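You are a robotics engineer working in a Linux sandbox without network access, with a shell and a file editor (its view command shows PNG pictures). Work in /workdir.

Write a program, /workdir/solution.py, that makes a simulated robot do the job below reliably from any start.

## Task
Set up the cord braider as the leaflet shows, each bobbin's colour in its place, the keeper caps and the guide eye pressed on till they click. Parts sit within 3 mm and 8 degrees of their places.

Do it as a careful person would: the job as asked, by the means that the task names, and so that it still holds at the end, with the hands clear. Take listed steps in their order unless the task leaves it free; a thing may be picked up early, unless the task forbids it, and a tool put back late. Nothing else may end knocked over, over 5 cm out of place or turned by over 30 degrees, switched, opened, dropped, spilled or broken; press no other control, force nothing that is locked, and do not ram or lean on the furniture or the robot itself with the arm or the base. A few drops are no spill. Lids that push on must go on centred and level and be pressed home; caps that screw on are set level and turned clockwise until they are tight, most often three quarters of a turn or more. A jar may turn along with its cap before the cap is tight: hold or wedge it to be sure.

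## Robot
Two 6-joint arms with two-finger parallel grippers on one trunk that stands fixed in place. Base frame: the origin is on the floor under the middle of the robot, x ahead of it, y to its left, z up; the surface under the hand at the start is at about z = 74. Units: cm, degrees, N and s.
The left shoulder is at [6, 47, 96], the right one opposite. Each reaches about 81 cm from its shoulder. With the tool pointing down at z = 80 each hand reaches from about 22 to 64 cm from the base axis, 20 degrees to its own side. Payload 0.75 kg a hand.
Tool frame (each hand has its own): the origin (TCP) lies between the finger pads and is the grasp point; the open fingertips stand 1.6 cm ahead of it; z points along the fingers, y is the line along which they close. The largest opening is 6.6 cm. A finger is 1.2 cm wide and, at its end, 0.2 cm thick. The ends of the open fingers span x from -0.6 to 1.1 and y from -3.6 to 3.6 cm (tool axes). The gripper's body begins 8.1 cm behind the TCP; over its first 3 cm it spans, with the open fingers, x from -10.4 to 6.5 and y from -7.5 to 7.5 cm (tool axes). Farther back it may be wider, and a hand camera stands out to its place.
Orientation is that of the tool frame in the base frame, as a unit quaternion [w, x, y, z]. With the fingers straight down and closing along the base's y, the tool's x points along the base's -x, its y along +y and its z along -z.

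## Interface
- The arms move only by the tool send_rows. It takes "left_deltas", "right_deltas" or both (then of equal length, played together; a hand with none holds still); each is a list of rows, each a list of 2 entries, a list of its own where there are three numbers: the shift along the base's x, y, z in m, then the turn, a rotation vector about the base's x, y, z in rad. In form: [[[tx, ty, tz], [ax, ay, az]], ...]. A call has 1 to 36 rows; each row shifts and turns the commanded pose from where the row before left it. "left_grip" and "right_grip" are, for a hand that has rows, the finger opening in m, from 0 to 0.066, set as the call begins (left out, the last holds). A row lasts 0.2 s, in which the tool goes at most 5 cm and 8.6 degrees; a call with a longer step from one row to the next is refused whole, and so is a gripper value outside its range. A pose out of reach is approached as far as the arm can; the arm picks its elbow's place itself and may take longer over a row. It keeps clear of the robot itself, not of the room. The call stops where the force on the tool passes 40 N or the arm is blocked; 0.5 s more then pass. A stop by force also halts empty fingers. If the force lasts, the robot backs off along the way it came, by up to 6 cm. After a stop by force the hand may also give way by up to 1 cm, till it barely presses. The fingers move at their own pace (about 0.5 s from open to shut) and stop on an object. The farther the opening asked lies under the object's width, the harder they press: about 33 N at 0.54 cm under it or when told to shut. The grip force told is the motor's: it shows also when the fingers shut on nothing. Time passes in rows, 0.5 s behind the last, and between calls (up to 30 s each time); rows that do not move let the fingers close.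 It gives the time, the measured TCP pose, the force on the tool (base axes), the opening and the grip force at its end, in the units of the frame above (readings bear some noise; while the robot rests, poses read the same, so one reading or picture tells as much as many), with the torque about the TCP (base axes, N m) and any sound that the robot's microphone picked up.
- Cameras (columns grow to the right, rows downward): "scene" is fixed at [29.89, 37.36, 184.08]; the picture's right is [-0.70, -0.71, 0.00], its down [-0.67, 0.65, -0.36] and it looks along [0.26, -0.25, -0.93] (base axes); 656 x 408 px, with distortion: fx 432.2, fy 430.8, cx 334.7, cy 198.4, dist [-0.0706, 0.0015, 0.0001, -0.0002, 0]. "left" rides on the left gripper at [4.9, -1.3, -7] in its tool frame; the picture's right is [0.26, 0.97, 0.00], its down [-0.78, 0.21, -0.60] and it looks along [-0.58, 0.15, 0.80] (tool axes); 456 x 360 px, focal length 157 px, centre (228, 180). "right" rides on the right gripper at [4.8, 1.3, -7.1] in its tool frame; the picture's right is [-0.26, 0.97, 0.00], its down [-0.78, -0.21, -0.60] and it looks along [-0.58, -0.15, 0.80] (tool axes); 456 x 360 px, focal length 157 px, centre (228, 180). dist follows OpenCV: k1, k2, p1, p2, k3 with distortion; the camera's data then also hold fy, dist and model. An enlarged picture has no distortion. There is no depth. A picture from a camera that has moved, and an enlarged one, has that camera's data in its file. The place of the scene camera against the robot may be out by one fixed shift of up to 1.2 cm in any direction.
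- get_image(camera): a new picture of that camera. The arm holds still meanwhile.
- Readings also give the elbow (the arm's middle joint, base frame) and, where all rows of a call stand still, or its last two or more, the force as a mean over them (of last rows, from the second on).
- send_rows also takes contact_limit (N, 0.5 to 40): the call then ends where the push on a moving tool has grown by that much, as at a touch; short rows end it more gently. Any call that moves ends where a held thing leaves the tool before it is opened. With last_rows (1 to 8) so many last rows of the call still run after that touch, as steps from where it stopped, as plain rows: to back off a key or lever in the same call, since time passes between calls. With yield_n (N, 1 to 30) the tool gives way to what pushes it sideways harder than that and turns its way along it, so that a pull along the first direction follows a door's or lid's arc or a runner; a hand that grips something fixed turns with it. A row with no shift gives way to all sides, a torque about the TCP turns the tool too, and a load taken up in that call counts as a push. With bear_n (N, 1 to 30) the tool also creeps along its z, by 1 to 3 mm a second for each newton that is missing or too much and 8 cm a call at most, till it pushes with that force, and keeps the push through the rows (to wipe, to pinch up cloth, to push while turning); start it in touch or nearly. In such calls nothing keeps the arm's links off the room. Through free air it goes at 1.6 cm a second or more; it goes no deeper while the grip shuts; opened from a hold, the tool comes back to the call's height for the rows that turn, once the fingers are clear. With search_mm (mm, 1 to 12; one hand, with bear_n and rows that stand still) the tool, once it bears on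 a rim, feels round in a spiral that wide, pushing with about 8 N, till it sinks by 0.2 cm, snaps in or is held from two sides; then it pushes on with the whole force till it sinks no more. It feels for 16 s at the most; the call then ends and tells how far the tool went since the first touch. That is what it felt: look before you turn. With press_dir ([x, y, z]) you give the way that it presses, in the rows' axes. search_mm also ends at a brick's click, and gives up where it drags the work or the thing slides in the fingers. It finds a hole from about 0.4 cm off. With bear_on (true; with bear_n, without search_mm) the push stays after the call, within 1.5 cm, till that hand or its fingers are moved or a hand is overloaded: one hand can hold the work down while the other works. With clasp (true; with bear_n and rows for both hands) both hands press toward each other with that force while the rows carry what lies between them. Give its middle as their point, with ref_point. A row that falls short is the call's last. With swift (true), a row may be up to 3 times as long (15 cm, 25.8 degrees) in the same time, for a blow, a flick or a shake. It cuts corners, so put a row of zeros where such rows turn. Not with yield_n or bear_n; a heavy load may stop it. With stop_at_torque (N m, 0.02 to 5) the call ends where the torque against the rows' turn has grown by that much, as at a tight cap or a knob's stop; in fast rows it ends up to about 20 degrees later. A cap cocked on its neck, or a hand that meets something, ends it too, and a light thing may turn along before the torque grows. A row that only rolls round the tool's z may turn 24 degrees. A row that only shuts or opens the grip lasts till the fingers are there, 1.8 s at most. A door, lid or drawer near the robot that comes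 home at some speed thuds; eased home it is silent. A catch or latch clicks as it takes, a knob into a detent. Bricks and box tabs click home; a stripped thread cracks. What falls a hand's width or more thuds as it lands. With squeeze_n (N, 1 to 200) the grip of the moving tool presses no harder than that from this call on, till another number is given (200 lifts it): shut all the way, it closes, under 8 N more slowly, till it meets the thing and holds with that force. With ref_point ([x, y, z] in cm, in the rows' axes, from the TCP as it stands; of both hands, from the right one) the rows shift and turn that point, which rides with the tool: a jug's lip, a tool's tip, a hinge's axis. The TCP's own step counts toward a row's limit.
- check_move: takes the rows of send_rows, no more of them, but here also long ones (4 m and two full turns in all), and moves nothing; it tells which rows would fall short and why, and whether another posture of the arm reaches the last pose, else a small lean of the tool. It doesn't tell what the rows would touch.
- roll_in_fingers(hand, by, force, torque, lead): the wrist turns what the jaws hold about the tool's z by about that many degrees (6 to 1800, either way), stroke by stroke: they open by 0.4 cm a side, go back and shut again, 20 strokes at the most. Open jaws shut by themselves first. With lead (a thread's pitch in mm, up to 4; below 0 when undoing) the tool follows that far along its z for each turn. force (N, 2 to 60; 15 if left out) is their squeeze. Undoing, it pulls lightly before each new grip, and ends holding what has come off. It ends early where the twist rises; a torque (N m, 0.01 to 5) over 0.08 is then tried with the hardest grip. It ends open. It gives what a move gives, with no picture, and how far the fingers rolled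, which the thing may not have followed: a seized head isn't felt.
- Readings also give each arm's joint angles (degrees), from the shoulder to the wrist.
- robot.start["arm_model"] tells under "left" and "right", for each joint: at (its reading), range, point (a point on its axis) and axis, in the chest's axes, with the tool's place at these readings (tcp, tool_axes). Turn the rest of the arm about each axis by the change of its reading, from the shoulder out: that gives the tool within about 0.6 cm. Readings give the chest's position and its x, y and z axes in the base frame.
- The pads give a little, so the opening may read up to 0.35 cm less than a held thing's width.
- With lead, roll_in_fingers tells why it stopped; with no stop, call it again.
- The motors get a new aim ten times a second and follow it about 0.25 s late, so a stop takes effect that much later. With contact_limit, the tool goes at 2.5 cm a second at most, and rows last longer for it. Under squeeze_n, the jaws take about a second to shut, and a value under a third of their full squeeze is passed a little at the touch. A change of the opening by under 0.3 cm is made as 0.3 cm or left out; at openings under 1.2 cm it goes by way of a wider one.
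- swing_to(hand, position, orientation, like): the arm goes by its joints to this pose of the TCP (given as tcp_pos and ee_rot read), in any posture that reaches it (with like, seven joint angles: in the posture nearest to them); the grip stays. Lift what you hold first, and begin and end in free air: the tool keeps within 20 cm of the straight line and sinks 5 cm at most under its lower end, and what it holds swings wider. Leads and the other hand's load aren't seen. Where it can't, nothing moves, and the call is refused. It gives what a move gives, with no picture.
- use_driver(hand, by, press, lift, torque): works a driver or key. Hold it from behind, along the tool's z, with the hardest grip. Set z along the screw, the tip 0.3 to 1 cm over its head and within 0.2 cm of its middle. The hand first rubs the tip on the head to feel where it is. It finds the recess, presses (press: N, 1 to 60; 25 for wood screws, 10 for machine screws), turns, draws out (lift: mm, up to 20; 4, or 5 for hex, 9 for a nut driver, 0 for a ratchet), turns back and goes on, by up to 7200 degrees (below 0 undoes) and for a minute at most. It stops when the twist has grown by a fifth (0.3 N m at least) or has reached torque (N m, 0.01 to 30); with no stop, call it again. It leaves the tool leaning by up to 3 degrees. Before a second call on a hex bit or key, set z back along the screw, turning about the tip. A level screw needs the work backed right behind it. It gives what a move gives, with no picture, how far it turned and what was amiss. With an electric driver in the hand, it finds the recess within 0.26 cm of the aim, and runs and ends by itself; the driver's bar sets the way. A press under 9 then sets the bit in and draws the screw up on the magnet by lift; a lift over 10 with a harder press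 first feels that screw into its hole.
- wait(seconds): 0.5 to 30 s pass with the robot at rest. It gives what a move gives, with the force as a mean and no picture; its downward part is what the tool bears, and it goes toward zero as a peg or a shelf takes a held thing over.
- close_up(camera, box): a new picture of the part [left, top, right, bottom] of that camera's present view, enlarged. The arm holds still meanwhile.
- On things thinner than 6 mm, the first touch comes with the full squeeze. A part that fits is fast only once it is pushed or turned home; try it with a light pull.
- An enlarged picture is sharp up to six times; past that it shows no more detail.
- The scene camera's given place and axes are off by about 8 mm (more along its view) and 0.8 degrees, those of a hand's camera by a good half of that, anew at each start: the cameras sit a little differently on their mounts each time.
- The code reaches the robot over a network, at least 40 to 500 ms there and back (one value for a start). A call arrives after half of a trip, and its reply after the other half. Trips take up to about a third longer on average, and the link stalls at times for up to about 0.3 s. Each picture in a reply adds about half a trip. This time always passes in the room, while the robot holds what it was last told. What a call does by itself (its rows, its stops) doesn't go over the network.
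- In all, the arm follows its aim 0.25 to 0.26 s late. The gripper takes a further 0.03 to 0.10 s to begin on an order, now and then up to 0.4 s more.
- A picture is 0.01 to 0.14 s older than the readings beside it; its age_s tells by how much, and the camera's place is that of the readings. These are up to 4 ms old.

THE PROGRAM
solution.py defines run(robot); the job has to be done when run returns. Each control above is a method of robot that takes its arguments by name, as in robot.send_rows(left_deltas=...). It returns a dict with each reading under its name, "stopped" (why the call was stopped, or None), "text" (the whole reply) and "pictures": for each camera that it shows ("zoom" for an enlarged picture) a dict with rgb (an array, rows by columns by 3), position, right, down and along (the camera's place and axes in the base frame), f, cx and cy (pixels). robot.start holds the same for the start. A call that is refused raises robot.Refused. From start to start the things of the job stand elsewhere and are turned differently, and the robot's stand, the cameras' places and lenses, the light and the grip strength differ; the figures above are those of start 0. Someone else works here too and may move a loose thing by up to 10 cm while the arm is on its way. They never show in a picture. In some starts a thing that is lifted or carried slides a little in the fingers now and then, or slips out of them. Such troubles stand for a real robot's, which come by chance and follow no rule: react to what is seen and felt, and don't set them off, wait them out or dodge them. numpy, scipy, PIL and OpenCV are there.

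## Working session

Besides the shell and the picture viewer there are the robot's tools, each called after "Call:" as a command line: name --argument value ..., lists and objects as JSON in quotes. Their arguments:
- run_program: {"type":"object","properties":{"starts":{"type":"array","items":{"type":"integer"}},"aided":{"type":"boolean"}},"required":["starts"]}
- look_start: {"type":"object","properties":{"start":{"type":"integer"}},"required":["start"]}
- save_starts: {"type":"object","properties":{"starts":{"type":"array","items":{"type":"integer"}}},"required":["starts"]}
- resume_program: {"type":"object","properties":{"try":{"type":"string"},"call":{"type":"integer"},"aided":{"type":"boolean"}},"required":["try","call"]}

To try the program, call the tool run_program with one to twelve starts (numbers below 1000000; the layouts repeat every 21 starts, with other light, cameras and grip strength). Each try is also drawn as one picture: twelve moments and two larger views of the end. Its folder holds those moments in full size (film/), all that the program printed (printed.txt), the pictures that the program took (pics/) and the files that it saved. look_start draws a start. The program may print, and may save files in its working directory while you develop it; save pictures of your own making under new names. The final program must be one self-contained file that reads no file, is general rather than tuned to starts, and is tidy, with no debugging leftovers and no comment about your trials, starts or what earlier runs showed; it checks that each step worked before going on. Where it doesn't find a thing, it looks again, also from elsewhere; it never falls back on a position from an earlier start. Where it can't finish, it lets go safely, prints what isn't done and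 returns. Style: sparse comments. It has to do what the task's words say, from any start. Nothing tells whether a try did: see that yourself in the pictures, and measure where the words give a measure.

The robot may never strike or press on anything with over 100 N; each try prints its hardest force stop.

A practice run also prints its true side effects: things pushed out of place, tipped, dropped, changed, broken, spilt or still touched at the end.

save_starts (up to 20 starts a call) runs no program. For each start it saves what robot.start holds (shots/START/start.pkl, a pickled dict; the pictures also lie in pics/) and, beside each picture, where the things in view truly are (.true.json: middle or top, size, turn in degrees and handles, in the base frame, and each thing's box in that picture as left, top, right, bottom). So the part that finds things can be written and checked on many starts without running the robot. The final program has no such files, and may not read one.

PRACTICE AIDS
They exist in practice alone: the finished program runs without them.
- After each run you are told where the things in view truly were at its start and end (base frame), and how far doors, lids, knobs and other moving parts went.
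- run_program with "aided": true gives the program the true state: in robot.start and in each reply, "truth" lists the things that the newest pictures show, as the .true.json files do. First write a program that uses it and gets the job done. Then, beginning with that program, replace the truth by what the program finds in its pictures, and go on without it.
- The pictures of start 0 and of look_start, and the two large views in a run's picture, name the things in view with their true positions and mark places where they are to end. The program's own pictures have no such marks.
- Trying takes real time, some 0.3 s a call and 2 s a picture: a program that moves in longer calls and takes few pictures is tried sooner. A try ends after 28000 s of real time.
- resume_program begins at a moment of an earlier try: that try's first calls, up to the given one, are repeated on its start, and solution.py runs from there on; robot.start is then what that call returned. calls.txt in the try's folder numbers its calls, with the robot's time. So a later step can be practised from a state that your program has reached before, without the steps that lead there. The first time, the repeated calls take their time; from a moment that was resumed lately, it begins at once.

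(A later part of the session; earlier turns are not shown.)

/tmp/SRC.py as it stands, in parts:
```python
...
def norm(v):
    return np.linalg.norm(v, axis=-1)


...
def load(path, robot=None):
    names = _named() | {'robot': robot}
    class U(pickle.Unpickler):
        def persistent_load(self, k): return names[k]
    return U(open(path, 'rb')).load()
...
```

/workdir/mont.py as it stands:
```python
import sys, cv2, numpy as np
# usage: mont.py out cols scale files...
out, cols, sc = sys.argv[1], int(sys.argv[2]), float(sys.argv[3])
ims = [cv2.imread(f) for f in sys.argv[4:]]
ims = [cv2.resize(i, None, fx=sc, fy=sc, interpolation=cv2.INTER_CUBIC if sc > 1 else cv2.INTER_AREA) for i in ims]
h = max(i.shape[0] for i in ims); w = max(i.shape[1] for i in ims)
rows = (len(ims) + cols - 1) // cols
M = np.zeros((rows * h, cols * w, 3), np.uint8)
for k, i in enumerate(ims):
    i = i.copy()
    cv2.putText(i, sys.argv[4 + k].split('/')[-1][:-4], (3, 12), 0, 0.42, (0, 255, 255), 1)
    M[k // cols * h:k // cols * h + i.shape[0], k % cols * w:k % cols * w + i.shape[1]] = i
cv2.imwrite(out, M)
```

Call:
run_program --starts '[188,209,192,202,189,198,208,190,204,207]'

```text
start 188: the program ran to its end; ended at 1337 s after 602 calls; force stops 0; side effects: none; picture: runs/029_start188/film.png
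truly, at the start (base frame, cm): bobbin carrier middle [73.2, 42.1, 78.7], turned -56.0 degrees; red cord bobbin middle [34.2, -25.0, 76.6], turned -76.0 degrees; bobbin carrier middle [63.0, 10.7, 78.7], turned -16.0 degrees; gold cord bobbin middle [41.2, -38.3, 76.6], turned 82.0 degrees; bobbin carrier middle [39.0, 13.5, 78.7], turned -105.0 degrees; red cord bobbin middle [51.0, -36.6, 76.6], turned -154.0 degrees; bobbin carrier middle [32.3, 36.0, 78.7], turned -6.0 degrees; blue cord bobbin middle [33.9, -3.4, 76.6], turned 36.0 degrees; guide arch middle [55.6, 33.0, 81.4], turned -89.0 degrees; hand crank middle [61.0, -28.9, 78.5], turned -91.0 degrees; keeper cap middle [50.3, -50.6, 74.7], turned 164.0 degrees; keeper cap middle [46.4, -19.6, 74.7], turned -106.0 degrees; keeper cap middle [52.7, -22.4, 74.7], turned 117.0 degrees; keeper cap middle [61.0, -15.6, 74.7], turned 19.0 degrees; ceramic guide eye middle [56.8, -14.9, 74.9], turned -91.0 degrees; carrier holder middle [45.2, 34.0, 75.1], turned -90.0 degrees
truly, at the end (base frame, cm): bobbin carrier middle [53.2, 11.4, 81.8], turned -75.0 degrees; red cord bobbin middle [44.6, 11.5, 82.8], turned -136.0 degrees; bobbin carrier middle [53.3, 2.6, 81.8], turned -66.0 degrees; gold cord bobbin middle [44.5, 2.6, 82.8], turned 61.0 degrees; bobbin carrier middle [44.5, 2.6, 81.8], turned -155.0 degrees; red cord bobbin middle [53.4, 2.6, 82.8], turned 155.0 degrees; bobbin carrier middle [44.5, 11.4, 81.8], turned -27.0 degrees; blue cord bobbin middle [53.3, 11.3, 82.8], turned 36.0 degrees; guide arch middle [48.9, 7.0, 85.5], turned -90.0 degrees; hand crank middle [46.5, -9.4, 80.4], turned 180.0 degrees; keeper cap middle [44.5, 2.6, 86.2], turned -176.0 degrees; keeper cap middle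 [53.2, 11.4, 86.2], turned 13.0 degrees; keeper cap middle [53.3, 2.6, 86.2], turned 96.0 degrees; keeper cap middle [44.5, 11.4, 86.2], turned 29.0 degrees; ceramic guide eye middle [48.9, 7.0, 92.4], turned -61.0 degrees
The braider is set up.

start 209: the program ran to its end; ended at 22 s after 26 calls; force stops 0; side effects: none; picture: runs/029_start209/film.png
truly, at the start (base frame, cm): bobbin carrier middle [73.2, 42.1, 78.7], turned -56.0 degrees; red cord bobbin middle [34.2, -25.0, 76.6], turned -76.0 degrees; bobbin carrier middle [63.0, 10.7, 78.7], turned -16.0 degrees; gold cord bobbin middle [41.2, -38.3, 76.6], turned 82.0 degrees; bobbin carrier middle [39.0, 13.5, 78.7], turned -105.0 degrees; red cord bobbin middle [51.0, -36.6, 76.6], turned -154.0 degrees; bobbin carrier middle [32.3, 36.0, 78.7], turned -6.0 degrees; blue cord bobbin middle [33.9, -3.4, 76.6], turned 36.0 degrees; guide arch middle [55.6, 33.0, 81.4], turned -89.0 degrees; hand crank middle [61.0, -28.9, 78.5], turned -91.0 degrees; keeper cap middle [50.3, -50.6, 74.7], turned 164.0 degrees; keeper cap middle [46.4, -19.6, 74.7], turned -106.0 degrees; keeper cap middle [52.7, -22.4, 74.7], turned 117.0 degrees; keeper cap middle [61.0, -15.6, 74.7], turned 19.0 degrees; ceramic guide eye middle [56.8, -14.9, 74.9], turned -91.0 degrees; crank holder middle [61.0, -27.8, 75.8], turned -91.0 degrees
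truly, at the end (base frame, cm): bobbin carrier middle [73.2, 42.1, 78.7], turned -56.0 degrees; red cord bobbin middle [34.2, -25.0, 76.6], turned -76.0 degrees; bobbin carrier middle [63.0, 10.7, 78.7], turned -16.0 degrees; gold cord bobbin middle [41.2, -38.3, 76.6], turned 82.0 degrees; bobbin carrier middle [39.0, 13.5, 78.7], turned -105.0 degrees; red cord bobbin middle [51.0, -36.6, 76.6], turned -154.0 degrees; bobbin carrier middle [32.3, 36.0, 78.7], turned -6.0 degrees; blue cord bobbin middle [33.9, -3.4, 76.6], turned 36.0 degrees; guide arch middle [55.6, 33.0, 81.4], turned -89.0 degrees; hand crank middle [61.0, -28.9, 78.5], turned -91.0 degrees; keeper cap middle [50.3, -50.6, 74.7], turned 164.0 degrees; keeper cap middle [46.4, -19.6, 74.7], turned -106.0 degrees; keeper cap middle [52.7, -22.4, 74.7], turned 117.0 degrees; keeper cap middle [61.0, -15.6, 74.7], turned 19.0 degrees; ceramic guide eye middle [56.8, -14.9, 74.9], turned -91.0 degrees
Setback: the base does not show.
Setback: the base does not show.
Setback: the base does not show.
Setback: the base does not show.
Setback: the base does not show.
Setback: the base does not show.
Stopped: the base does not show. Not done: everything.

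start 192: the program ran to its end; ended at 1369 s after 557 calls; force stops 0; side effects: none; picture: runs/029_start192/film.png
truly, at the start (base frame, cm): bobbin carrier middle [64.2, 16.6, 78.7], turned -153.0 degrees; red cord bobbin middle [22.1, -24.9, 76.6], turned 52.0 degrees; bobbin carrier middle [29.2, 40.8, 78.7], turned 100.0 degrees; gold cord bobbin middle [67.9, -38.6, 76.6], turned -144.0 degrees; bobbin carrier middle [68.6, 25.4, 78.7], turned -52.0 degrees; red cord bobbin middle [39.7, -46.5, 76.6], turned -3.0 degrees; bobbin carrier middle [46.2, 18.3, 78.7], turned -89.0 degrees; blue cord bobbin middle [27.4, -14.3, 76.6], turned 130.0 degrees; guide arch middle [58.5, 31.8, 81.4], turned -92.0 degrees; hand crank middle [55.2, -35.2, 78.5], turned -97.0 degrees; keeper cap middle [61.6, 2.0, 74.7], turned 94.0 degrees; keeper cap middle [45.6, -20.3, 74.7], turned 22.0 degrees; keeper cap middle [44.1, -25.4, 74.7], turned -4.0 degrees; keeper cap middle [65.0, -10.9, 74.7], turned 46.0 degrees; ceramic guide eye middle [32.2, -1.9, 74.9], turned -27.0 degrees; crank holder middle [55.3, -34.1, 75.8], turned -97.0 degrees
truly, at the end (base frame, cm): bobbin carrier middle [44.5, -2.4, 81.8], turned 171.0 degrees; red cord bobbin middle [44.6, 6.5, 82.8], turned -57.0 degrees; gold cord bobbin middle [44.5, -2.4, 82.8], turned -114.0 degrees; bobbin carrier middle [44.5, 6.4, 81.8], turned -33.0 degrees; red cord bobbin middle [53.3, -2.5, 82.8], turned -36.0 degrees; blue cord bobbin middle [53.3, 6.4, 82.8], turned 180.0 degrees; guide arch middle [48.9, 2.0, 85.5], turned -90.0 degrees; hand crank middle [46.5, -14.4, 80.4], turned -180.0 degrees; keeper cap middle [53.3, 6.4, 86.2], turned -11.0 degrees; keeper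 cap middle [53.3, -2.4, 86.2], turned -9.0 degrees; keeper cap middle [44.5, -2.4, 86.2], turned -33.0 degrees; keeper cap middle [44.5, 6.4, 86.2], turned 65.0 degrees; ceramic guide eye middle [48.9, 2.0, 92.4], turned -47.0 degrees
The braider is set up.

start 202: the program ran to its end; ended at 1165 s after 550 calls; force stops 0; side effects: none; picture: runs/029_start202/film.png
truly, at the start (base frame, cm): bobbin carrier middle [29.3, 6.3, 78.7], turned 4.0 degrees; red cord bobbin middle [66.3, -36.1, 76.6], turned 178.0 degrees; bobbin carrier middle [65.6, 12.4, 78.7], turned -119.0 degrees; gold cord bobbin middle [50.5, -29.6, 76.6], turned -66.0 degrees; bobbin carrier middle [27.6, 17.6, 78.7], turned 95.0 degrees; red cord bobbin middle [30.1, -38.3, 76.6], turned 148.0 degrees; bobbin carrier middle [55.2, 38.3, 78.7], turned -18.0 degrees; blue cord bobbin middle [48.8, -44.4, 76.6], turned 113.0 degrees; guide arch middle [63.6, 32.9, 81.4], turned -78.0 degrees; hand crank middle [57.7, -31.3, 78.5], turned -90.0 degrees; keeper cap middle [31.1, -13.2, 74.7], turned -101.0 degrees; keeper cap middle [33.8, -22.5, 74.7], turned -57.0 degrees; keeper cap middle [29.9, -26.9, 74.7], turned 83.0 degrees; keeper cap middle [29.2, -31.3, 74.7], turned 12.0 degrees; ceramic guide eye middle [34.9, -29.5, 74.9], turned -31.0 degrees; crank holder middle [57.7, -30.3, 75.8], turned -90.0 degrees
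truly, at the end (base frame, cm): bobbin carrier middle [44.5, -2.4, 81.8], turned -18.0 degrees; red cord bobbin middle [44.5, 6.3, 82.8], turned -150.0 degrees; bobbin carrier middle [53.3, -2.5, 81.8], turned -168.0 degrees; gold cord bobbin middle [44.5, -2.4, 82.8], turned -7.0 degrees; bobbin carrier middle [44.5, 6.4, 81.8], turned 108.0 degrees; red cord bobbin middle [53.3, -2.5, 82.8], turned -123.0 degrees; bobbin carrier middle [53.3, 6.4, 81.8], turned -80.0 degrees; blue cord bobbin middle [53.2, 6.4, 82.8], turned 123.0 degrees; guide arch middle [48.9, 2.0, 85.5], turned -90.0 degrees; hand crank middle [46.5, -14.4, 80.4], turned -180.0 degrees; keeper cap middle [53.3, 6.4, 86.2], turned -101.0 degrees; keeper cap middle [53.3, -2.5, 86.2], turned -117.0 degrees; keeper cap middle [44.5, -2.4, 86.2], turned 133.0 degrees; keeper cap middle [44.5, 6.4, 86.2], turned -46.0 degrees; ceramic guide eye middle [48.9, 2.0, 92.4], turned -89.0 degrees
The braider is set up.

start 189: the program ran to its end; ended at 2154 s after 955 calls; force stops 0; side effects: none; picture: runs/029_start189/film.png
truly, at the start (base frame, cm): bobbin carrier middle [35.1, 13.9, 78.7], turned -79.0 degrees; red cord bobbin middle [49.1, -26.9, 76.6], turned 27.0 degrees; bobbin carrier middle [36.2, 28.6, 75.2], turned 150.0 degrees; gold cord bobbin middle [53.5, -36.1, 76.6], turned 138.0 degrees; bobbin carrier middle [63.7, 27.2, 78.7], turned 129.0 degrees; red cord bobbin middle [35.4, -31.9, 76.6], turned 72.0 degrees; bobbin carrier middle [56.3, 30.8, 78.7], turned -124.0 degrees; blue cord bobbin middle [54.9, -8.3, 76.6], turned -37.0 degrees; guide arch middle [65.6, 48.3, 81.4], turned -105.0 degrees; hand crank middle [65.7, -17.0, 78.5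], turned -92.0 degrees; keeper cap middle [38.9, -17.5, 74.7], turned -159.0 degrees; keeper cap middle [59.0, -26.9, 74.7], turned 148.0 degrees; keeper cap middle [45.0, -16.9, 74.7], turned -137.0 degrees; keeper cap middle [34.6, -15.3, 74.7], turned -28.0 degrees; ceramic guide eye middle [52.4, -17.6, 74.9], turned 32.0 degrees; carrier holder middle [38.5, 42.1, 75.1], turned -78.0 degrees
truly, at the end (base frame, cm): bobbin carrier middle [49.5, 12.6, 81.8], turned -41.0 degrees; red cord bobbin middle [49.6, 21.4, 82.8], turned 98.0 degrees; bobbin carrier middle [58.3, 12.6, 81.8], turned -112.0 degrees; gold cord bobbin middle [49.5, 12.7, 82.8], turned 138.0 degrees; bobbin carrier middle [58.3, 21.4, 81.8], turned 79.0 degrees; red cord bobbin middle [58.3, 12.6, 82.8], turned 22.0 degrees; bobbin carrier middle [49.5, 21.4, 81.8], turned -26.0 degrees; blue cord bobbin middle [58.3, 21.4, 82.8], turned -7.0 degrees; guide arch middle [53.9, 17.0, 85.5], turned 90.0 degrees; hand crank middle [51.5, 0.6, 80.4], turned -180.0 degrees; keeper cap middle [58.3, 12.6, 86.2], turned -159.0 degrees; keeper cap middle [49.5, 12.6, 86.2], turned -144.0 degrees; keeper cap middle [49.5, 21.4, 86.2], turned -77.0 degrees; keeper cap middle [58.3, 21.4, 86.2], turned -2.0 degrees; ceramic guide eye middle [53.9, 17.0, 92.4], turned 31.0 degrees; carrier holder middle [38.5, 42.1, 75.1], turned -78.0 degrees
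Setback: the carrier is not to be found.
Setback: the carrier is not to be found.
Setback: the red bobbin is not where it was.
The braider is set up.

start 198: the program ran to its end; ended at 1595 s after 648 calls; force stops 0; side effects: none; picture: runs/029_start198/film.png
truly, at the start (base frame, cm): bobbin carrier middle [25.9, 46.0, 78.7], turned 70.0 degrees; red cord bobbin middle [40.4, -39.5, 76.6], turned -92.0 degrees; bobbin carrier middle [26.8, 21.1, 78.7], turned -159.0 degrees; gold cord bobbin middle [60.5, 14.4, 76.6], turned -48.0 degrees; bobbin carrier middle [47.5, 50.3, 75.2], turned -11.0 degrees; red cord bobbin middle [31.8, 5.5, 76.6], turned 97.0 degrees; bobbin carrier middle [34.4, 15.9, 78.7], turned -49.0 degrees; blue cord bobbin middle [33.4, -8.3, 76.6], turned 13.0 degrees; guide arch middle [58.5, 36.1, 81.4], turned -104.0 degrees; hand crank middle [58.1, -20.0, 78.5], turned -103.0 degrees; keeper cap middle [38.5, -34.0, 74.7], turned 117.0 degrees; keeper cap middle [61.0, -32.7, 74.7], turned -121.0 degrees; keeper cap middle [30.6, -17.1, 74.7], turned 32.0 degrees; keeper cap middle [47.6, -36.0, 74.7], turned -108.0 degrees; ceramic guide eye middle [52.4, -2.6, 75.9], turned 62.0 degrees; carrier holder middle [43.5, 37.6, 75.1], turned -94.0 degrees
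truly, at the end (base frame, cm): bobbin carrier middle [44.5, 16.4, 81.8], turned 111.0 degrees; red cord bobbin middle [53.2, 7.7, 82.8], turned 29.0 degrees; bobbin carrier middle [53.3, 16.4, 81.8], turned 141.0 degrees; gold cord bobbin middle [44.5, 7.5, 82.8], turned -108.0 degrees; bobbin carrier middle [53.3, 7.6, 81.8], turned -30.0 degrees; red cord bobbin middle [44.6, 16.3, 82.8], turned 177.0 degrees; bobbin carrier middle [44.5, 7.6, 81.8], turned -69.0 degrees; blue cord bobbin middle [53.2, 16.4, 82.8], turned 103.0 degrees; guide arch middle [48.9, 12.0, 85.5], turned 90.0 degrees; hand crank middle [46.5, -4.4, 80.4], turned 180.0 degrees; keeper cap middle [53.3, 7.6, 86.2], turned -153.0 degrees; keeper cap middle [44.5, 7.6, 86.2], turned -100.0 degrees; keeper cap middle [53.3, 16.4, 86.2], turned 64.0 degrees; keeper cap middle [44.5, 16.4, 86.2], turned 53.0 degrees; ceramic guide eye middle [48.9, 12.0, 92.4], turned -137.0 degrees; carrier holder middle [43.5, 37.6, 75.1], turned -94.0 degrees
The braider is set up.

start 208: the program ran to its end; ended at 1273 s after 585 calls; force stops 0; side effects: none; picture: runs/029_start208/film.png
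truly, at the start (base frame, cm): bobbin carrier middle [57.6, 17.2, 78.7], turned 172.0 degrees; red cord bobbin middle [43.0, -40.2, 76.6], turned 43.0 degrees; bobbin carrier middle [45.9, 19.5, 78.7], turned 24.0 degrees; gold cord bobbin middle [33.6, -6.7, 76.6], turned -156.0 degrees; bobbin carrier middle [64.4, 26.2, 78.7], turned -158.0 degrees; red cord bobbin middle [47.4, -28.2, 76.6], turned 155.0 degrees; bobbin carrier middle [27.6, 4.8, 78.7], turned 178.0 degrees; blue cord bobbin middle [65.8, -18.9, 76.6], turned -54.0 degrees; guide arch middle [56.2, 34.1, 81.4], turned -92.0 degrees; hand crank middle [63.5, -35.1, 78.5], turned -57.0 degrees; keeper cap middle [46.2, -53.0, 74.7], turned -68.0 degrees; keeper cap middle [34.4, -32.8, 74.7], turned -5.0 degrees; keeper cap middle [67.6, -31.1, 74.7], turned 64.0 degrees; keeper cap middle [27.3, -36.8, 74.7], turned 107.0 degrees; ceramic guide eye middle [65.5, -29.6, 74.9], turned 71.0 degrees
truly, at the end (base frame, cm): bobbin carrier middle [44.5, -2.4, 81.8], turned 83.0 degrees; red cord bobbin middle [44.5, 6.4, 82.8], turned 0.0 degrees; bobbin carrier middle [53.3, 6.4, 81.8], turned 63.0 degrees; gold cord bobbin middle [44.4, -2.5, 82.8], turned -147.0 degrees; bobbin carrier middle [44.5, 6.4, 81.8], turned -111.0 degrees; red cord bobbin middle [53.3, -2.4, 82.8], turned 123.0 degrees; bobbin carrier middle [53.3, -2.4, 81.8], turned 117.0 degrees; blue cord bobbin middle [53.3, 6.3, 82.8], turned -44.0 degrees; guide arch middle [48.9, 2.0, 85.5], turned -90.0 degrees; hand crank middle [46.5, -14.4, 80.4], turned 180.0 degrees; keeper cap middle [44.5, 6.4, 86.2], turned 38.0 degrees; keeper cap middle [44.5, -2.4, 86.2], turned -57.0 degrees; keeper cap middle [53.3, -2.4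, 86.2], turned 122.0 degrees; keeper cap middle [53.3, 6.4, 86.2], turned -150.0 degrees; ceramic guide eye middle [48.9, 2.0, 92.4], turned 74.0 degrees
The braider is set up.

start 190: the program ran to its end; ended at 2203 s after 985 calls; force stops 0; side effects: none; picture: runs/029_start190/film.png
truly, at the start (base frame, cm): bobbin carrier middle [28.1, 22.8, 78.7], turned 159.0 degrees; red cord bobbin middle [38.2, -11.1, 76.6], turned 151.0 degrees; bobbin carrier middle [43.0, 7.2, 78.7], turned -18.0 degrees; gold cord bobbin middle [35.2, 2.7, 76.6], turned -8.0 degrees; bobbin carrier middle [55.3, 23.0, 78.7], turned 68.0 degrees; red cord bobbin middle [46.0, -20.2, 76.6], turned 108.0 degrees; bobbin carrier middle [37.8, 35.1, 78.7], turned 128.0 degrees; blue cord bobbin middle [44.6, -38.2, 76.6], turned -21.0 degrees; guide arch middle [66.6, 32.1, 81.4], turned -74.0 degrees; hand crank middle [58.4, -26.8, 78.5], turned -69.0 degrees; keeper cap middle [58.9, -47.8, 74.7], turned 47.0 degrees; keeper cap middle [28.5, -25.5, 74.7], turned 55.0 degrees; keeper cap middle [39.2, -31.9, 74.7], turned -165.0 degrees; keeper cap middle [66.0, -23.1, 74.7], turned -91.0 degrees; ceramic guide eye middle [64.5, -10.0, 74.9], turned -73.0 degrees; carrier holder middle [50.2, 34.0, 75.1], turned -90.0 degrees
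truly, at the end (base frame, cm): bobbin carrier middle [49.4, 11.4, 81.8], turned -131.0 degrees; red cord bobbin middle [49.5, 11.4, 82.8], turned -169.0 degrees; bobbin carrier middle [58.3, 11.5, 81.8], turned -47.0 degrees; gold cord bobbin middle [49.5, 2.6, 82.8], turned -29.0 degrees; red cord bobbin middle [58.3, 2.6, 82.8], turned 29.0 degrees; bobbin carrier middle [49.5, 2.6, 81.8], turned 139.0 degrees; blue cord bobbin middle [58.2, 11.5, 82.8], turned -40.0 degrees; guide arch middle [53.9, 7.1, 85.5], turned -90.0 degrees; hand crank middle [60.4, -22.3, 77.2], turned 8.0 degrees; keeper cap middle [58.3, 2.6, 86.2], turned -175.0 degrees; keeper cap middle [49.4, 11.4, 86.2], turned 45.0 degrees; keeper cap middle [58.3, 11.5, 86.2], turned -53.0 degrees; keeper cap middle [49.5, 2.6, 86.2], turned -57.0 degrees; ceramic guide eye middle [53.9, 7.1, 92.4], turned 138.0 degrees
Setback: the blue bobbin is not where it was.
Setback: the crank slipped out of the fingers.
Setback: the crank is not to be found.
Setback: the crank is not to be found.
Setback: the crank is not to be found.
Setback: the crank is not to be found.
Setback: the crank is not to be found.
Stopped: the crank is not to be found. Not done: crank.

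start 204: the program ran to its end; ended at 1614 s after 655 calls; force stops 0; side effects: none; picture: runs/029_start204/film.png
truly, at the start (base frame, cm): bobbin carrier middle [62.9, 14.7, 78.7], turned 149.0 degrees; red cord bobbin middle [62.7, -9.8, 76.6], turned 74.0 degrees; bobbin carrier middle [71.6, 39.8, 78.7], turned -168.0 degrees; gold cord bobbin middle [32.8, -41.6, 76.6], turned -91.0 degrees; bobbin carrier middle [33.5, 26.9, 78.7], turned -55.0 degrees; red cord bobbin middle [36.9, 0.9, 76.6], turned 83.0 degrees; bobbin carrier middle [40.8, 47.1, 78.7], turned -95.0 degrees; blue cord bobbin middle [50.4, -20.0, 76.6], turned 155.0 degrees; guide arch middle [58.9, 36.9, 81.4], turned -87.0 degrees; hand crank middle [63.0, -23.8, 78.5], turned -89.0 degrees; keeper cap middle [51.2, -28.7, 74.7], turned -111.0 degrees; keeper cap middle [45.2, -31.8, 74.7], turned 60.0 degrees; keeper cap middle [39.7, -24.2, 74.7], turned 79.0 degrees; keeper cap middle [46.2, -44.2, 74.7], turned -117.0 degrees; ceramic guide eye middle [42.3, -17.3, 74.9], turned -159.0 degrees; crank holder middle [63.0, -22.8, 75.8], turned -89.0 degrees
truly, at the end (base frame, cm): bobbin carrier middle [53.3, 11.4, 81.8], turned 157.0 degrees; red cord bobbin middle [53.3, 2.7, 82.8], turned 42.0 degrees; bobbin carrier middle [53.3, 2.6, 81.8], turned 131.0 degrees; gold cord bobbin middle [44.5, 2.6, 82.8], turned -121.0 degrees; bobbin carrier middle [44.5, 2.6, 81.8], turned -34.0 degrees; red cord bobbin middle [44.5, 11.3, 82.8], turned 43.0 degrees; bobbin carrier middle [44.5, 11.4, 81.8], turned -105.0 degrees; blue cord bobbin middle [53.3, 11.4, 82.8], turned -65.0 degrees; guide arch middle [48.9, 7.0, 85.5], turned -90.0 degrees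; hand crank middle [46.5, -9.4, 80.4], turned -180.0 degrees; keeper cap middle [53.3, 2.6, 86.2], turned -144.0 degrees; keeper cap middle [53.3, 11.4, 86.2], turned 83.0 degrees; keeper cap middle [44.5, 11.4, 86.2], turned 29.0 degrees; keeper cap middle [44.5, 2.6, 86.2], turned -167.0 degrees; ceramic guide eye middle [48.9, 7.0, 92.4], turned -69.0 degrees
Setback: the keeper cap is not where it was.
The braider is set up.

start 207: the program ran to its end; ended at 1240 s after 553 calls; force stops 0; side effects: none; picture: runs/029_start207/film.png
truly, at the start (base frame, cm): bobbin carrier middle [31.5, 28.5, 78.7], turned -145.0 degrees; red cord bobbin middle [44.2, -44.3, 76.6], turned -86.0 degrees; bobbin carrier middle [30.2, 13.0, 78.7], turned -148.0 degrees; gold cord bobbin middle [32.9, -30.7, 76.6], turned 151.0 degrees; bobbin carrier middle [41.6, 36.1, 78.7], turned 70.0 degrees; red cord bobbin middle [38.3, -60.8, 76.6], turned 169.0 degrees; bobbin carrier middle [33.6, 5.2, 78.7], turned -102.0 degrees; blue cord bobbin middle [33.6, -14.3, 76.6], turned 152.0 degrees; guide arch middle [61.7, 20.5, 81.4], turned -116.0 degrees; hand crank middle [55.4, -44.2, 78.5], turned -117.0 degrees; keeper cap middle [59.6, -21.2, 74.7], turned 159.0 degrees; keeper cap middle [61.2, -30.3, 74.7], turned -164.0 degrees; keeper cap middle [44.1, -38.0, 74.7], turned 159.0 degrees; keeper cap middle [72.0, -34.3, 74.7], turned 118.0 degrees; ceramic guide eye middle [59.8, -45.0, 74.9], turned -7.0 degrees; carrier holder middle [45.2, 19.0, 75.1], turned -90.0 degrees
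truly, at the end (base frame, cm): bobbin carrier middle [53.3, -3.6, 81.8], turned 64.0 degrees; red cord bobbin middle [53.3, -12.4, 82.8], turned -76.0 degrees; bobbin carrier middle [53.3, -12.4, 81.8], turned 178.0 degrees; gold cord bobbin middle [44.5, -12.4, 82.8], turned 140.0 degrees; bobbin carrier middle [44.5, -3.6, 81.8], turned 100.0 degrees; red cord bobbin middle [44.6, -3.6, 82.8], turned -90.0 degrees; bobbin carrier middle [44.5, -12.4, 81.8], turned -152.0 degrees; blue cord bobbin middle [53.2, -3.6, 82.8], turned -178.0 degrees; guide arch middle [48.9, -8.0, 85.5], turned -90.0 degrees; hand crank middle [46.5, -24.4, 80.4], turned 180.0 degrees; keeper cap middle [53.3, -12.4, 86.2], turned -162.0 degrees; keeper cap middle [44.5, -3.6, 86.2], turned 166.0 degrees; keeper cap middle [44.5, -12.4, 86.2], turned 135.0 degrees; ceramic guide eye middle [48.9, -8.0, 92.4], turned 72.0 degrees
The braider is set up.
```

```bash
cd /workdir; ls runs/029_start209/pics | grep png | head -8; cat runs/029_start209/pics/000_scene.json; python mont.py pics/m.png 2 1.0 runs/029_start209/pics/006_scene.png runs/029_start209/pics/007_zoom.png
```

```text
000_left.png
000_right.png
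000_scene.png
006_scene.png
007_zoom.png
010_scene.png
011_zoom.png
014_scene.png
{"position": [-21.61, -110.99, 144.24], "right": [0.8725, -0.4887, 0.0], "down": [-0.2085, -0.3723, -0.9044], "along": [0.4419, 0.789, -0.4268], "f": 528.0, "cx": 334.7, "cy": 198.4, "fy": 526.3, "dist": [-0.0706, 0.0015, 0.0001, -0.0002, 0], "model": "radial", "age_s": 0.085}
```

View /workdir/pics/m.png

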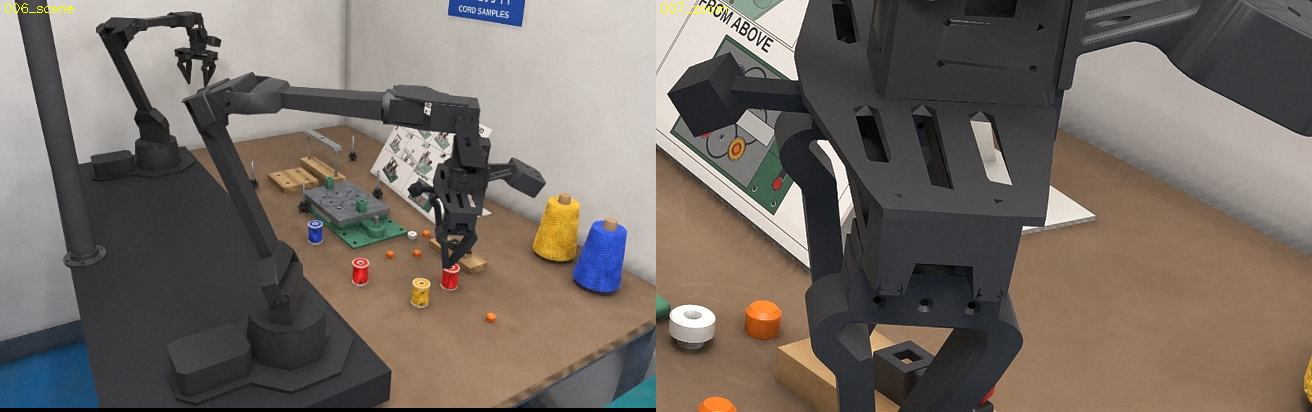

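```bash
cd /workdir && cd runs/029_start190 && ls film | tr '\n' ' '; echo; grep -n "swing_to" calls.txt | awk '{printf "%s@%s ", $1,$2}'; echo; python - <<'E'
import glob,json,numpy as np,cv2
fs=sorted(glob.glob('pics/*.json'),key=lambda f:int(f.split('/')[1].split('_')[0]))
P=np.array([60.4,-22.3,77.2]); out=[]
for f in fs[-260:]:
    d=json.load(open(f)); c=(P-d['position'])@np.array([d['right'],d['down'],d['along']]).T
    u=c[:2]/c[2]*d['f']+[d['cx'],d['cy']]
    if c[2]>0 and 70<u[0]<390 and 70<u[1]<290 and d['f']/c[2]>9: out.append((f[5:-5],round(d['f']/c[2]),np.round(d['position']).astype(int).tolist()))
print(out)
E
```

```text
00_0s.png 01_132s.png 02_344s.png 03_550s.png 04_814s.png 05_1092s.png 06_1397s.png 07_1628s.png 08_1744s.png 09_1859s.png 10_2078s.png 11_2203s.png 
3:3@7.8 4:4@9.1 197:197@547.9 198:198@549.1 662:662@1626.2 663:663@1627.5 727:727@1741.8 728:728@1743.0 792:792@1856.3 793:793@1857.4 857:857@1971.3 858:858@1972.5 922:922@2089.2 923:923@2090.3 
[('693_zoom', 22, [59, -25, 92]), ('697_zoom', 27, [59, -25, 87]), ('707_zoom', 19, [59, -25, 91]), ('726_zoom', 16, [42, 7, 97]), ('754_zoom', 19, [50, -21, 98]), ('792_zoom', 16, [42, 7, 98]), ('820_zoom', 19, [50, -21, 98]), ('858_zoom', 15, [42, 7, 98]), ('886_zoom', 19, [50, -21, 99]), ('924_zoom', 15, [42, 7, 98]), ('952_zoom', 19, [50, -21, 99]), ('990_zoom', 16, [42, 7, 97])]
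```

```bash
cd /workdir && R=runs/029_start190; sed -n 640,662p $R/calls.txt | tr '\n' ';'; python mont.py pics/m.png 3 0.9 $R/pics/693_zoom.png $R/pics/697_zoom.png $R/pics/707_zoom.png $R/pics/754_zoom.png $R/pics/726_zoom.png $R/pics/990_zoom.png; ls $R/pics | grep png | sort -n | awk -F_ '$1>=690 && $1<=730' | tr '\n' ' '
```

```text
640 1577.9 s send_rows;641 1579.5 s send_rows;642 1586.0 s send_rows;643 1586.5 s get_image;644 1587.1 s close_up;645 1590.9 s send_rows;646 1591.4 s close_up;647 1594.8 s send_rows;648 1595.2 s close_up;649 1598.4 s send_rows;650 1600.4 s send_rows;651 1602.0 s send_rows;652 1603.6 s send_rows;653 1605.2 s send_rows;654 1607.0 s send_rows;655 1608.7 s send_rows;656 1610.5 s send_rows;657 1614.0 s send_rows;658 1614.5 s close_up;659 1619.0 s send_rows;660 1621.0 s send_rows;661 1625.0 s send_rows;662 1626.2 s swing_to;692_scene.png 693_zoom.png 695_zoom.png 697_zoom.png 707_zoom.png 713_scene.png 714_scene.png 715_zoom.png 716_zoom.png 717_zoom.png 718_zoom.png 719_zoom.png 720_zoom.png 721_zoom.png 722_zoom.png 724_left.png 725_zoom.png 726_zoom.png 727_zoom.png 728_zoom.png 729_zoom.png 730_zoom.png 
```

View /workdir/pics/m.png

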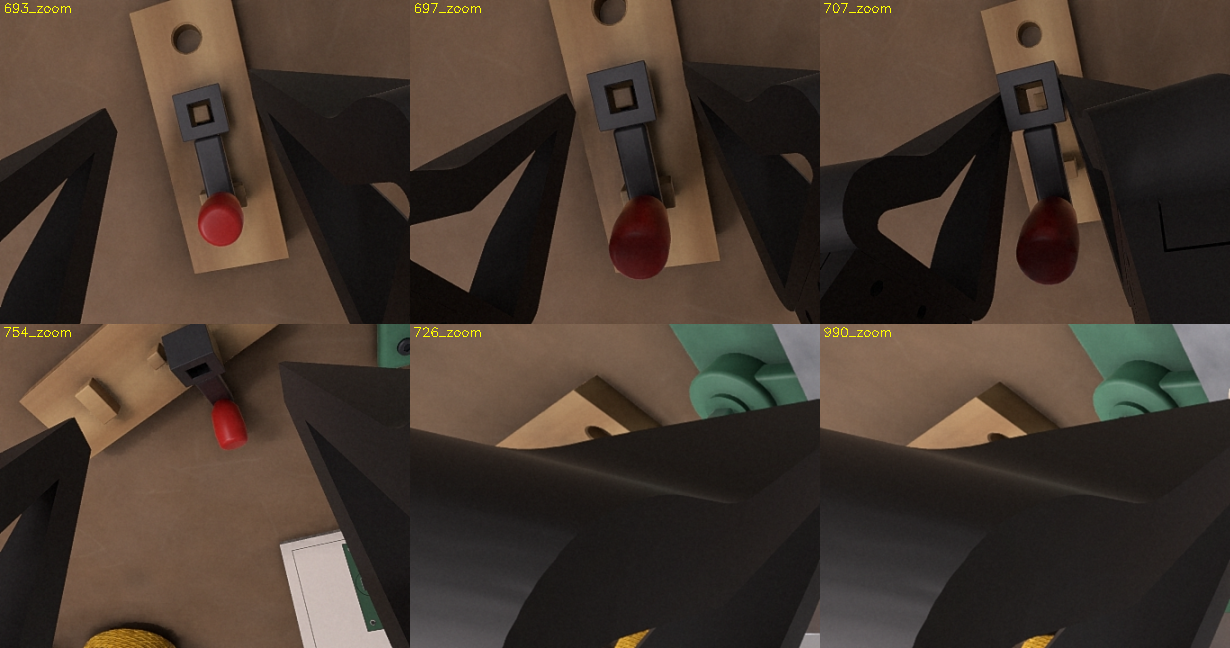

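Call:
save_starts --starts '[900,901,902,903,904,905,906,907,908,909,910,911,912,913,914,915,916,917,918,919]'

```text
shots/900: start.pkl, pics/000_scene.true.json, pics/000_right.true.json, pics/000_left.true.json
shots/901: start.pkl, pics/000_scene.true.json, pics/000_right.true.json, pics/000_left.true.json
shots/902: start.pkl, pics/000_scene.true.json, pics/000_right.true.json, pics/000_left.true.json
shots/903: start.pkl, pics/000_scene.true.json, pics/000_right.true.json, pics/000_left.true.json
shots/904: start.pkl, pics/000_scene.true.json, pics/000_right.true.json, pics/000_left.true.json
shots/905: start.pkl, pics/000_scene.true.json, pics/000_right.true.json, pics/000_left.true.json
shots/906: start.pkl, pics/000_scene.true.json, pics/000_right.true.json, pics/000_left.true.json
shots/907: start.pkl, pics/000_scene.true.json, pics/000_right.true.json, pics/000_left.true.json
shots/908: start.pkl, pics/000_scene.true.json, pics/000_right.true.json, pics/000_left.true.json
shots/909: start.pkl, pics/000_scene.true.json, pics/000_right.true.json, pics/000_left.true.json
shots/910: start.pkl, pics/000_scene.true.json, pics/000_right.true.json, pics/000_left.true.json
shots/911: start.pkl, pics/000_scene.true.json, pics/000_right.true.json, pics/000_left.true.json
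shots/912: start.pkl, pics/000_scene.true.json, pics/000_right.true.json, pics/000_left.true.json
shots/913: start.pkl, pics/000_scene.true.json, pics/000_right.true.json, pics/000_left.true.json
shots/914: start.pkl, pics/000_scene.true.json, pics/000_right.true.json, pics/000_left.true.json
shots/915: start.pkl, pics/000_scene.true.json, pics/000_right.true.json, pics/000_left.true.json
shots/916: start.pkl, pics/000_scene.true.json, pics/000_right.true.json, pics/000_left.true.json
shots/917: start.pkl, pics/000_scene.true.json, pics/000_right.true.json, pics/000_left.true.json
shots/918: start.pkl, pics/000_scene.true.json, pics/000_right.true.json, pics/000_left.true.json
shots/919: start.pkl, pics/000_scene.true.json, pics/000_right.true.json, pics/000_left.true.json
```

```bash
cd /workdir
python - <<'E'
import glob,json,numpy as np
R=[]
for f in glob.glob('/workdir/runs/02[789]*/pics/000_scene.json')+glob.glob('/workdir/shots/*/pics/*scene.json'):
    d=json.load(open(f)); v=np.array(d['position'])-[49,5,78]; r=np.linalg.norm(v)
    R.append((round(d['f']/r,1),round(np.degrees(np.arcsin(v[2]/r))),round(np.degrees(np.arctan2(v[1],v[0]))),f.split('/')[3][-8:]))
R.sort(key=lambda r:r[0]*np.sin(np.radians(r[1]))); print(len(R),R[:14],R[-3:])
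E
```

```text
70 [(np.float64(3.4), 21, -117, '900'), (np.float64(4.2), 20, -102, 'start130'), (np.float64(3.5), 26, -121, 'start209'), (np.float64(4.5), 20, -111, 'start171'), (np.float64(4.5), 20, -120, 'start149'), (np.float64(3.4), 32, -115, 'start165'), (np.float64(4.5), 27, -121, '908'), (np.float64(3.6), 35, -105, '2'), (np.float64(3.7), 34, -115, 'start207'), (np.float64(3.7), 40, -113, 'start179'), (np.float64(3.8), 40, -116, '905'), (np.float64(3.4), 46, -128, '902'), (np.float64(3.7), 42, -118, '909'), (np.float64(3.4), 54, -127, '15')] [(np.float64(4.6), 74, -155, '6'), (np.float64(4.6), 75, -156, '906'), (np.float64(4.8), 79, -173, 'start185')]
```

```bash
cd /workdir; ls; wc -l src/*; cat build.sh
```

```text
build.sh
ex
m.png
mont.py
pics
runs
shots
solution.py
src
src_old
start0
  101 src/a_geom.py
   43 src/b_kin.py
  110 src/b_shape.py
  215 src/c_parts.py
  185 src/d_view.py
  256 src/f_arm.py
  163 src/g_find.py
  117 src/h_plan.py
  245 src/i_cell.py
  230 src/j_skill.py
  274 src/k_job.py
 1939 total
#!/bin/bash
# build.sh: debug build; build.sh final: without the lines marked #D and the hooks
cd /workdir
if [ "$1" = final ]; then cat src/*.py | grep -v '  #D$' > solution.py; else cat src/*.py ex/xcommon.py "$@" > solution.py; fi
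python -m pyflakes solution.py 2>/dev/null; python -c "compile(open('solution.py').read(),'s','exec')"
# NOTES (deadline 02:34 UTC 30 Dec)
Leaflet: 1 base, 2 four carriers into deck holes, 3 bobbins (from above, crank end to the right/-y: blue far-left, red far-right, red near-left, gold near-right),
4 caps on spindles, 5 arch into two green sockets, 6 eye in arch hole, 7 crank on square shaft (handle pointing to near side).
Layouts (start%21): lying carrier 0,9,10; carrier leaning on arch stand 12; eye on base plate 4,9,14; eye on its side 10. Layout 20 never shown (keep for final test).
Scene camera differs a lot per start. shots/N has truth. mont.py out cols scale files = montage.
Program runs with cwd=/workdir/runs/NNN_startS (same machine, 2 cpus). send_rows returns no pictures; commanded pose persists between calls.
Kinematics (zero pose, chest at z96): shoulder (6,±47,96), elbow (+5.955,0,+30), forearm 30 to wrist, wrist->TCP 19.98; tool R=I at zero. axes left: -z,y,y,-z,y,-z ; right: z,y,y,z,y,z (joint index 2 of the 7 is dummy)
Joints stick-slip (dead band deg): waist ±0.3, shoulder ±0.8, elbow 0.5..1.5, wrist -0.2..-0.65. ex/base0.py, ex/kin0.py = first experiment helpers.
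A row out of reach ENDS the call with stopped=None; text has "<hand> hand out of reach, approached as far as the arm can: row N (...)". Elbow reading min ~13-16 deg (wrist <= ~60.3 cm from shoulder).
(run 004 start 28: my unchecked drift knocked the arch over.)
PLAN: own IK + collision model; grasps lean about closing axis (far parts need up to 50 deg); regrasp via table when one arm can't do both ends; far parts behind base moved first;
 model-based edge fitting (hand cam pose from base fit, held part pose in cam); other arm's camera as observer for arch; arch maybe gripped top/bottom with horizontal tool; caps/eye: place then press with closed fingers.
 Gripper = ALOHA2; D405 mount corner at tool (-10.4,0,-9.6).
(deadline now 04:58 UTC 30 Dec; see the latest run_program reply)
Code lives in src/*.py (concatenated in name order -> solution.py); ex/dev.py = offline helpers (exec it; draw, grid, tune). 
Base model (origin deck top centre, x far, y left): rings at ±4.4 (r 2.97/3.32), holes (±4.4,±4.4), deck ±8.2 x ±11 x1.8 thick, sockets y=±9 (2.2 sq, top 3.13), shaft y=-16.4 (1.0 sq, top 1.55)
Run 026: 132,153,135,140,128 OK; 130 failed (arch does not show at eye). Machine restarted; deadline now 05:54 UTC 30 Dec
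ctx8: carrying grips (deep eye grip caused failed presses), pop, arch drawn upright, doubtful detections
Run 027: 130,148,162,165,151,156,161,149 all OK
Run 028: 168,173-176,178-180,184,185 OK; 171,181 'did not end by itself' at ~15 s
ctx8: mosaic lean (OOM with 12 at once killed 171,181); final build = ex/final_029.py, batch 029 = first final test
Run 029 (final build): 188,192,202,189,198,208,204,207 OK; 209 (base does not show), 190 (crank slipped, not found) failed; 189 carrier not found x2
TODO ctx8: (1) base guess: green blob -> zoom -> ring candidates, swap parking on failure (start 209); (2) tumbled/leaning poses as fallback for dropped parts (029_start190 call 661: crank tilted 45deg on holder edge); (3) why carrier not found in 189. shots 900-919 = extra cameras
```

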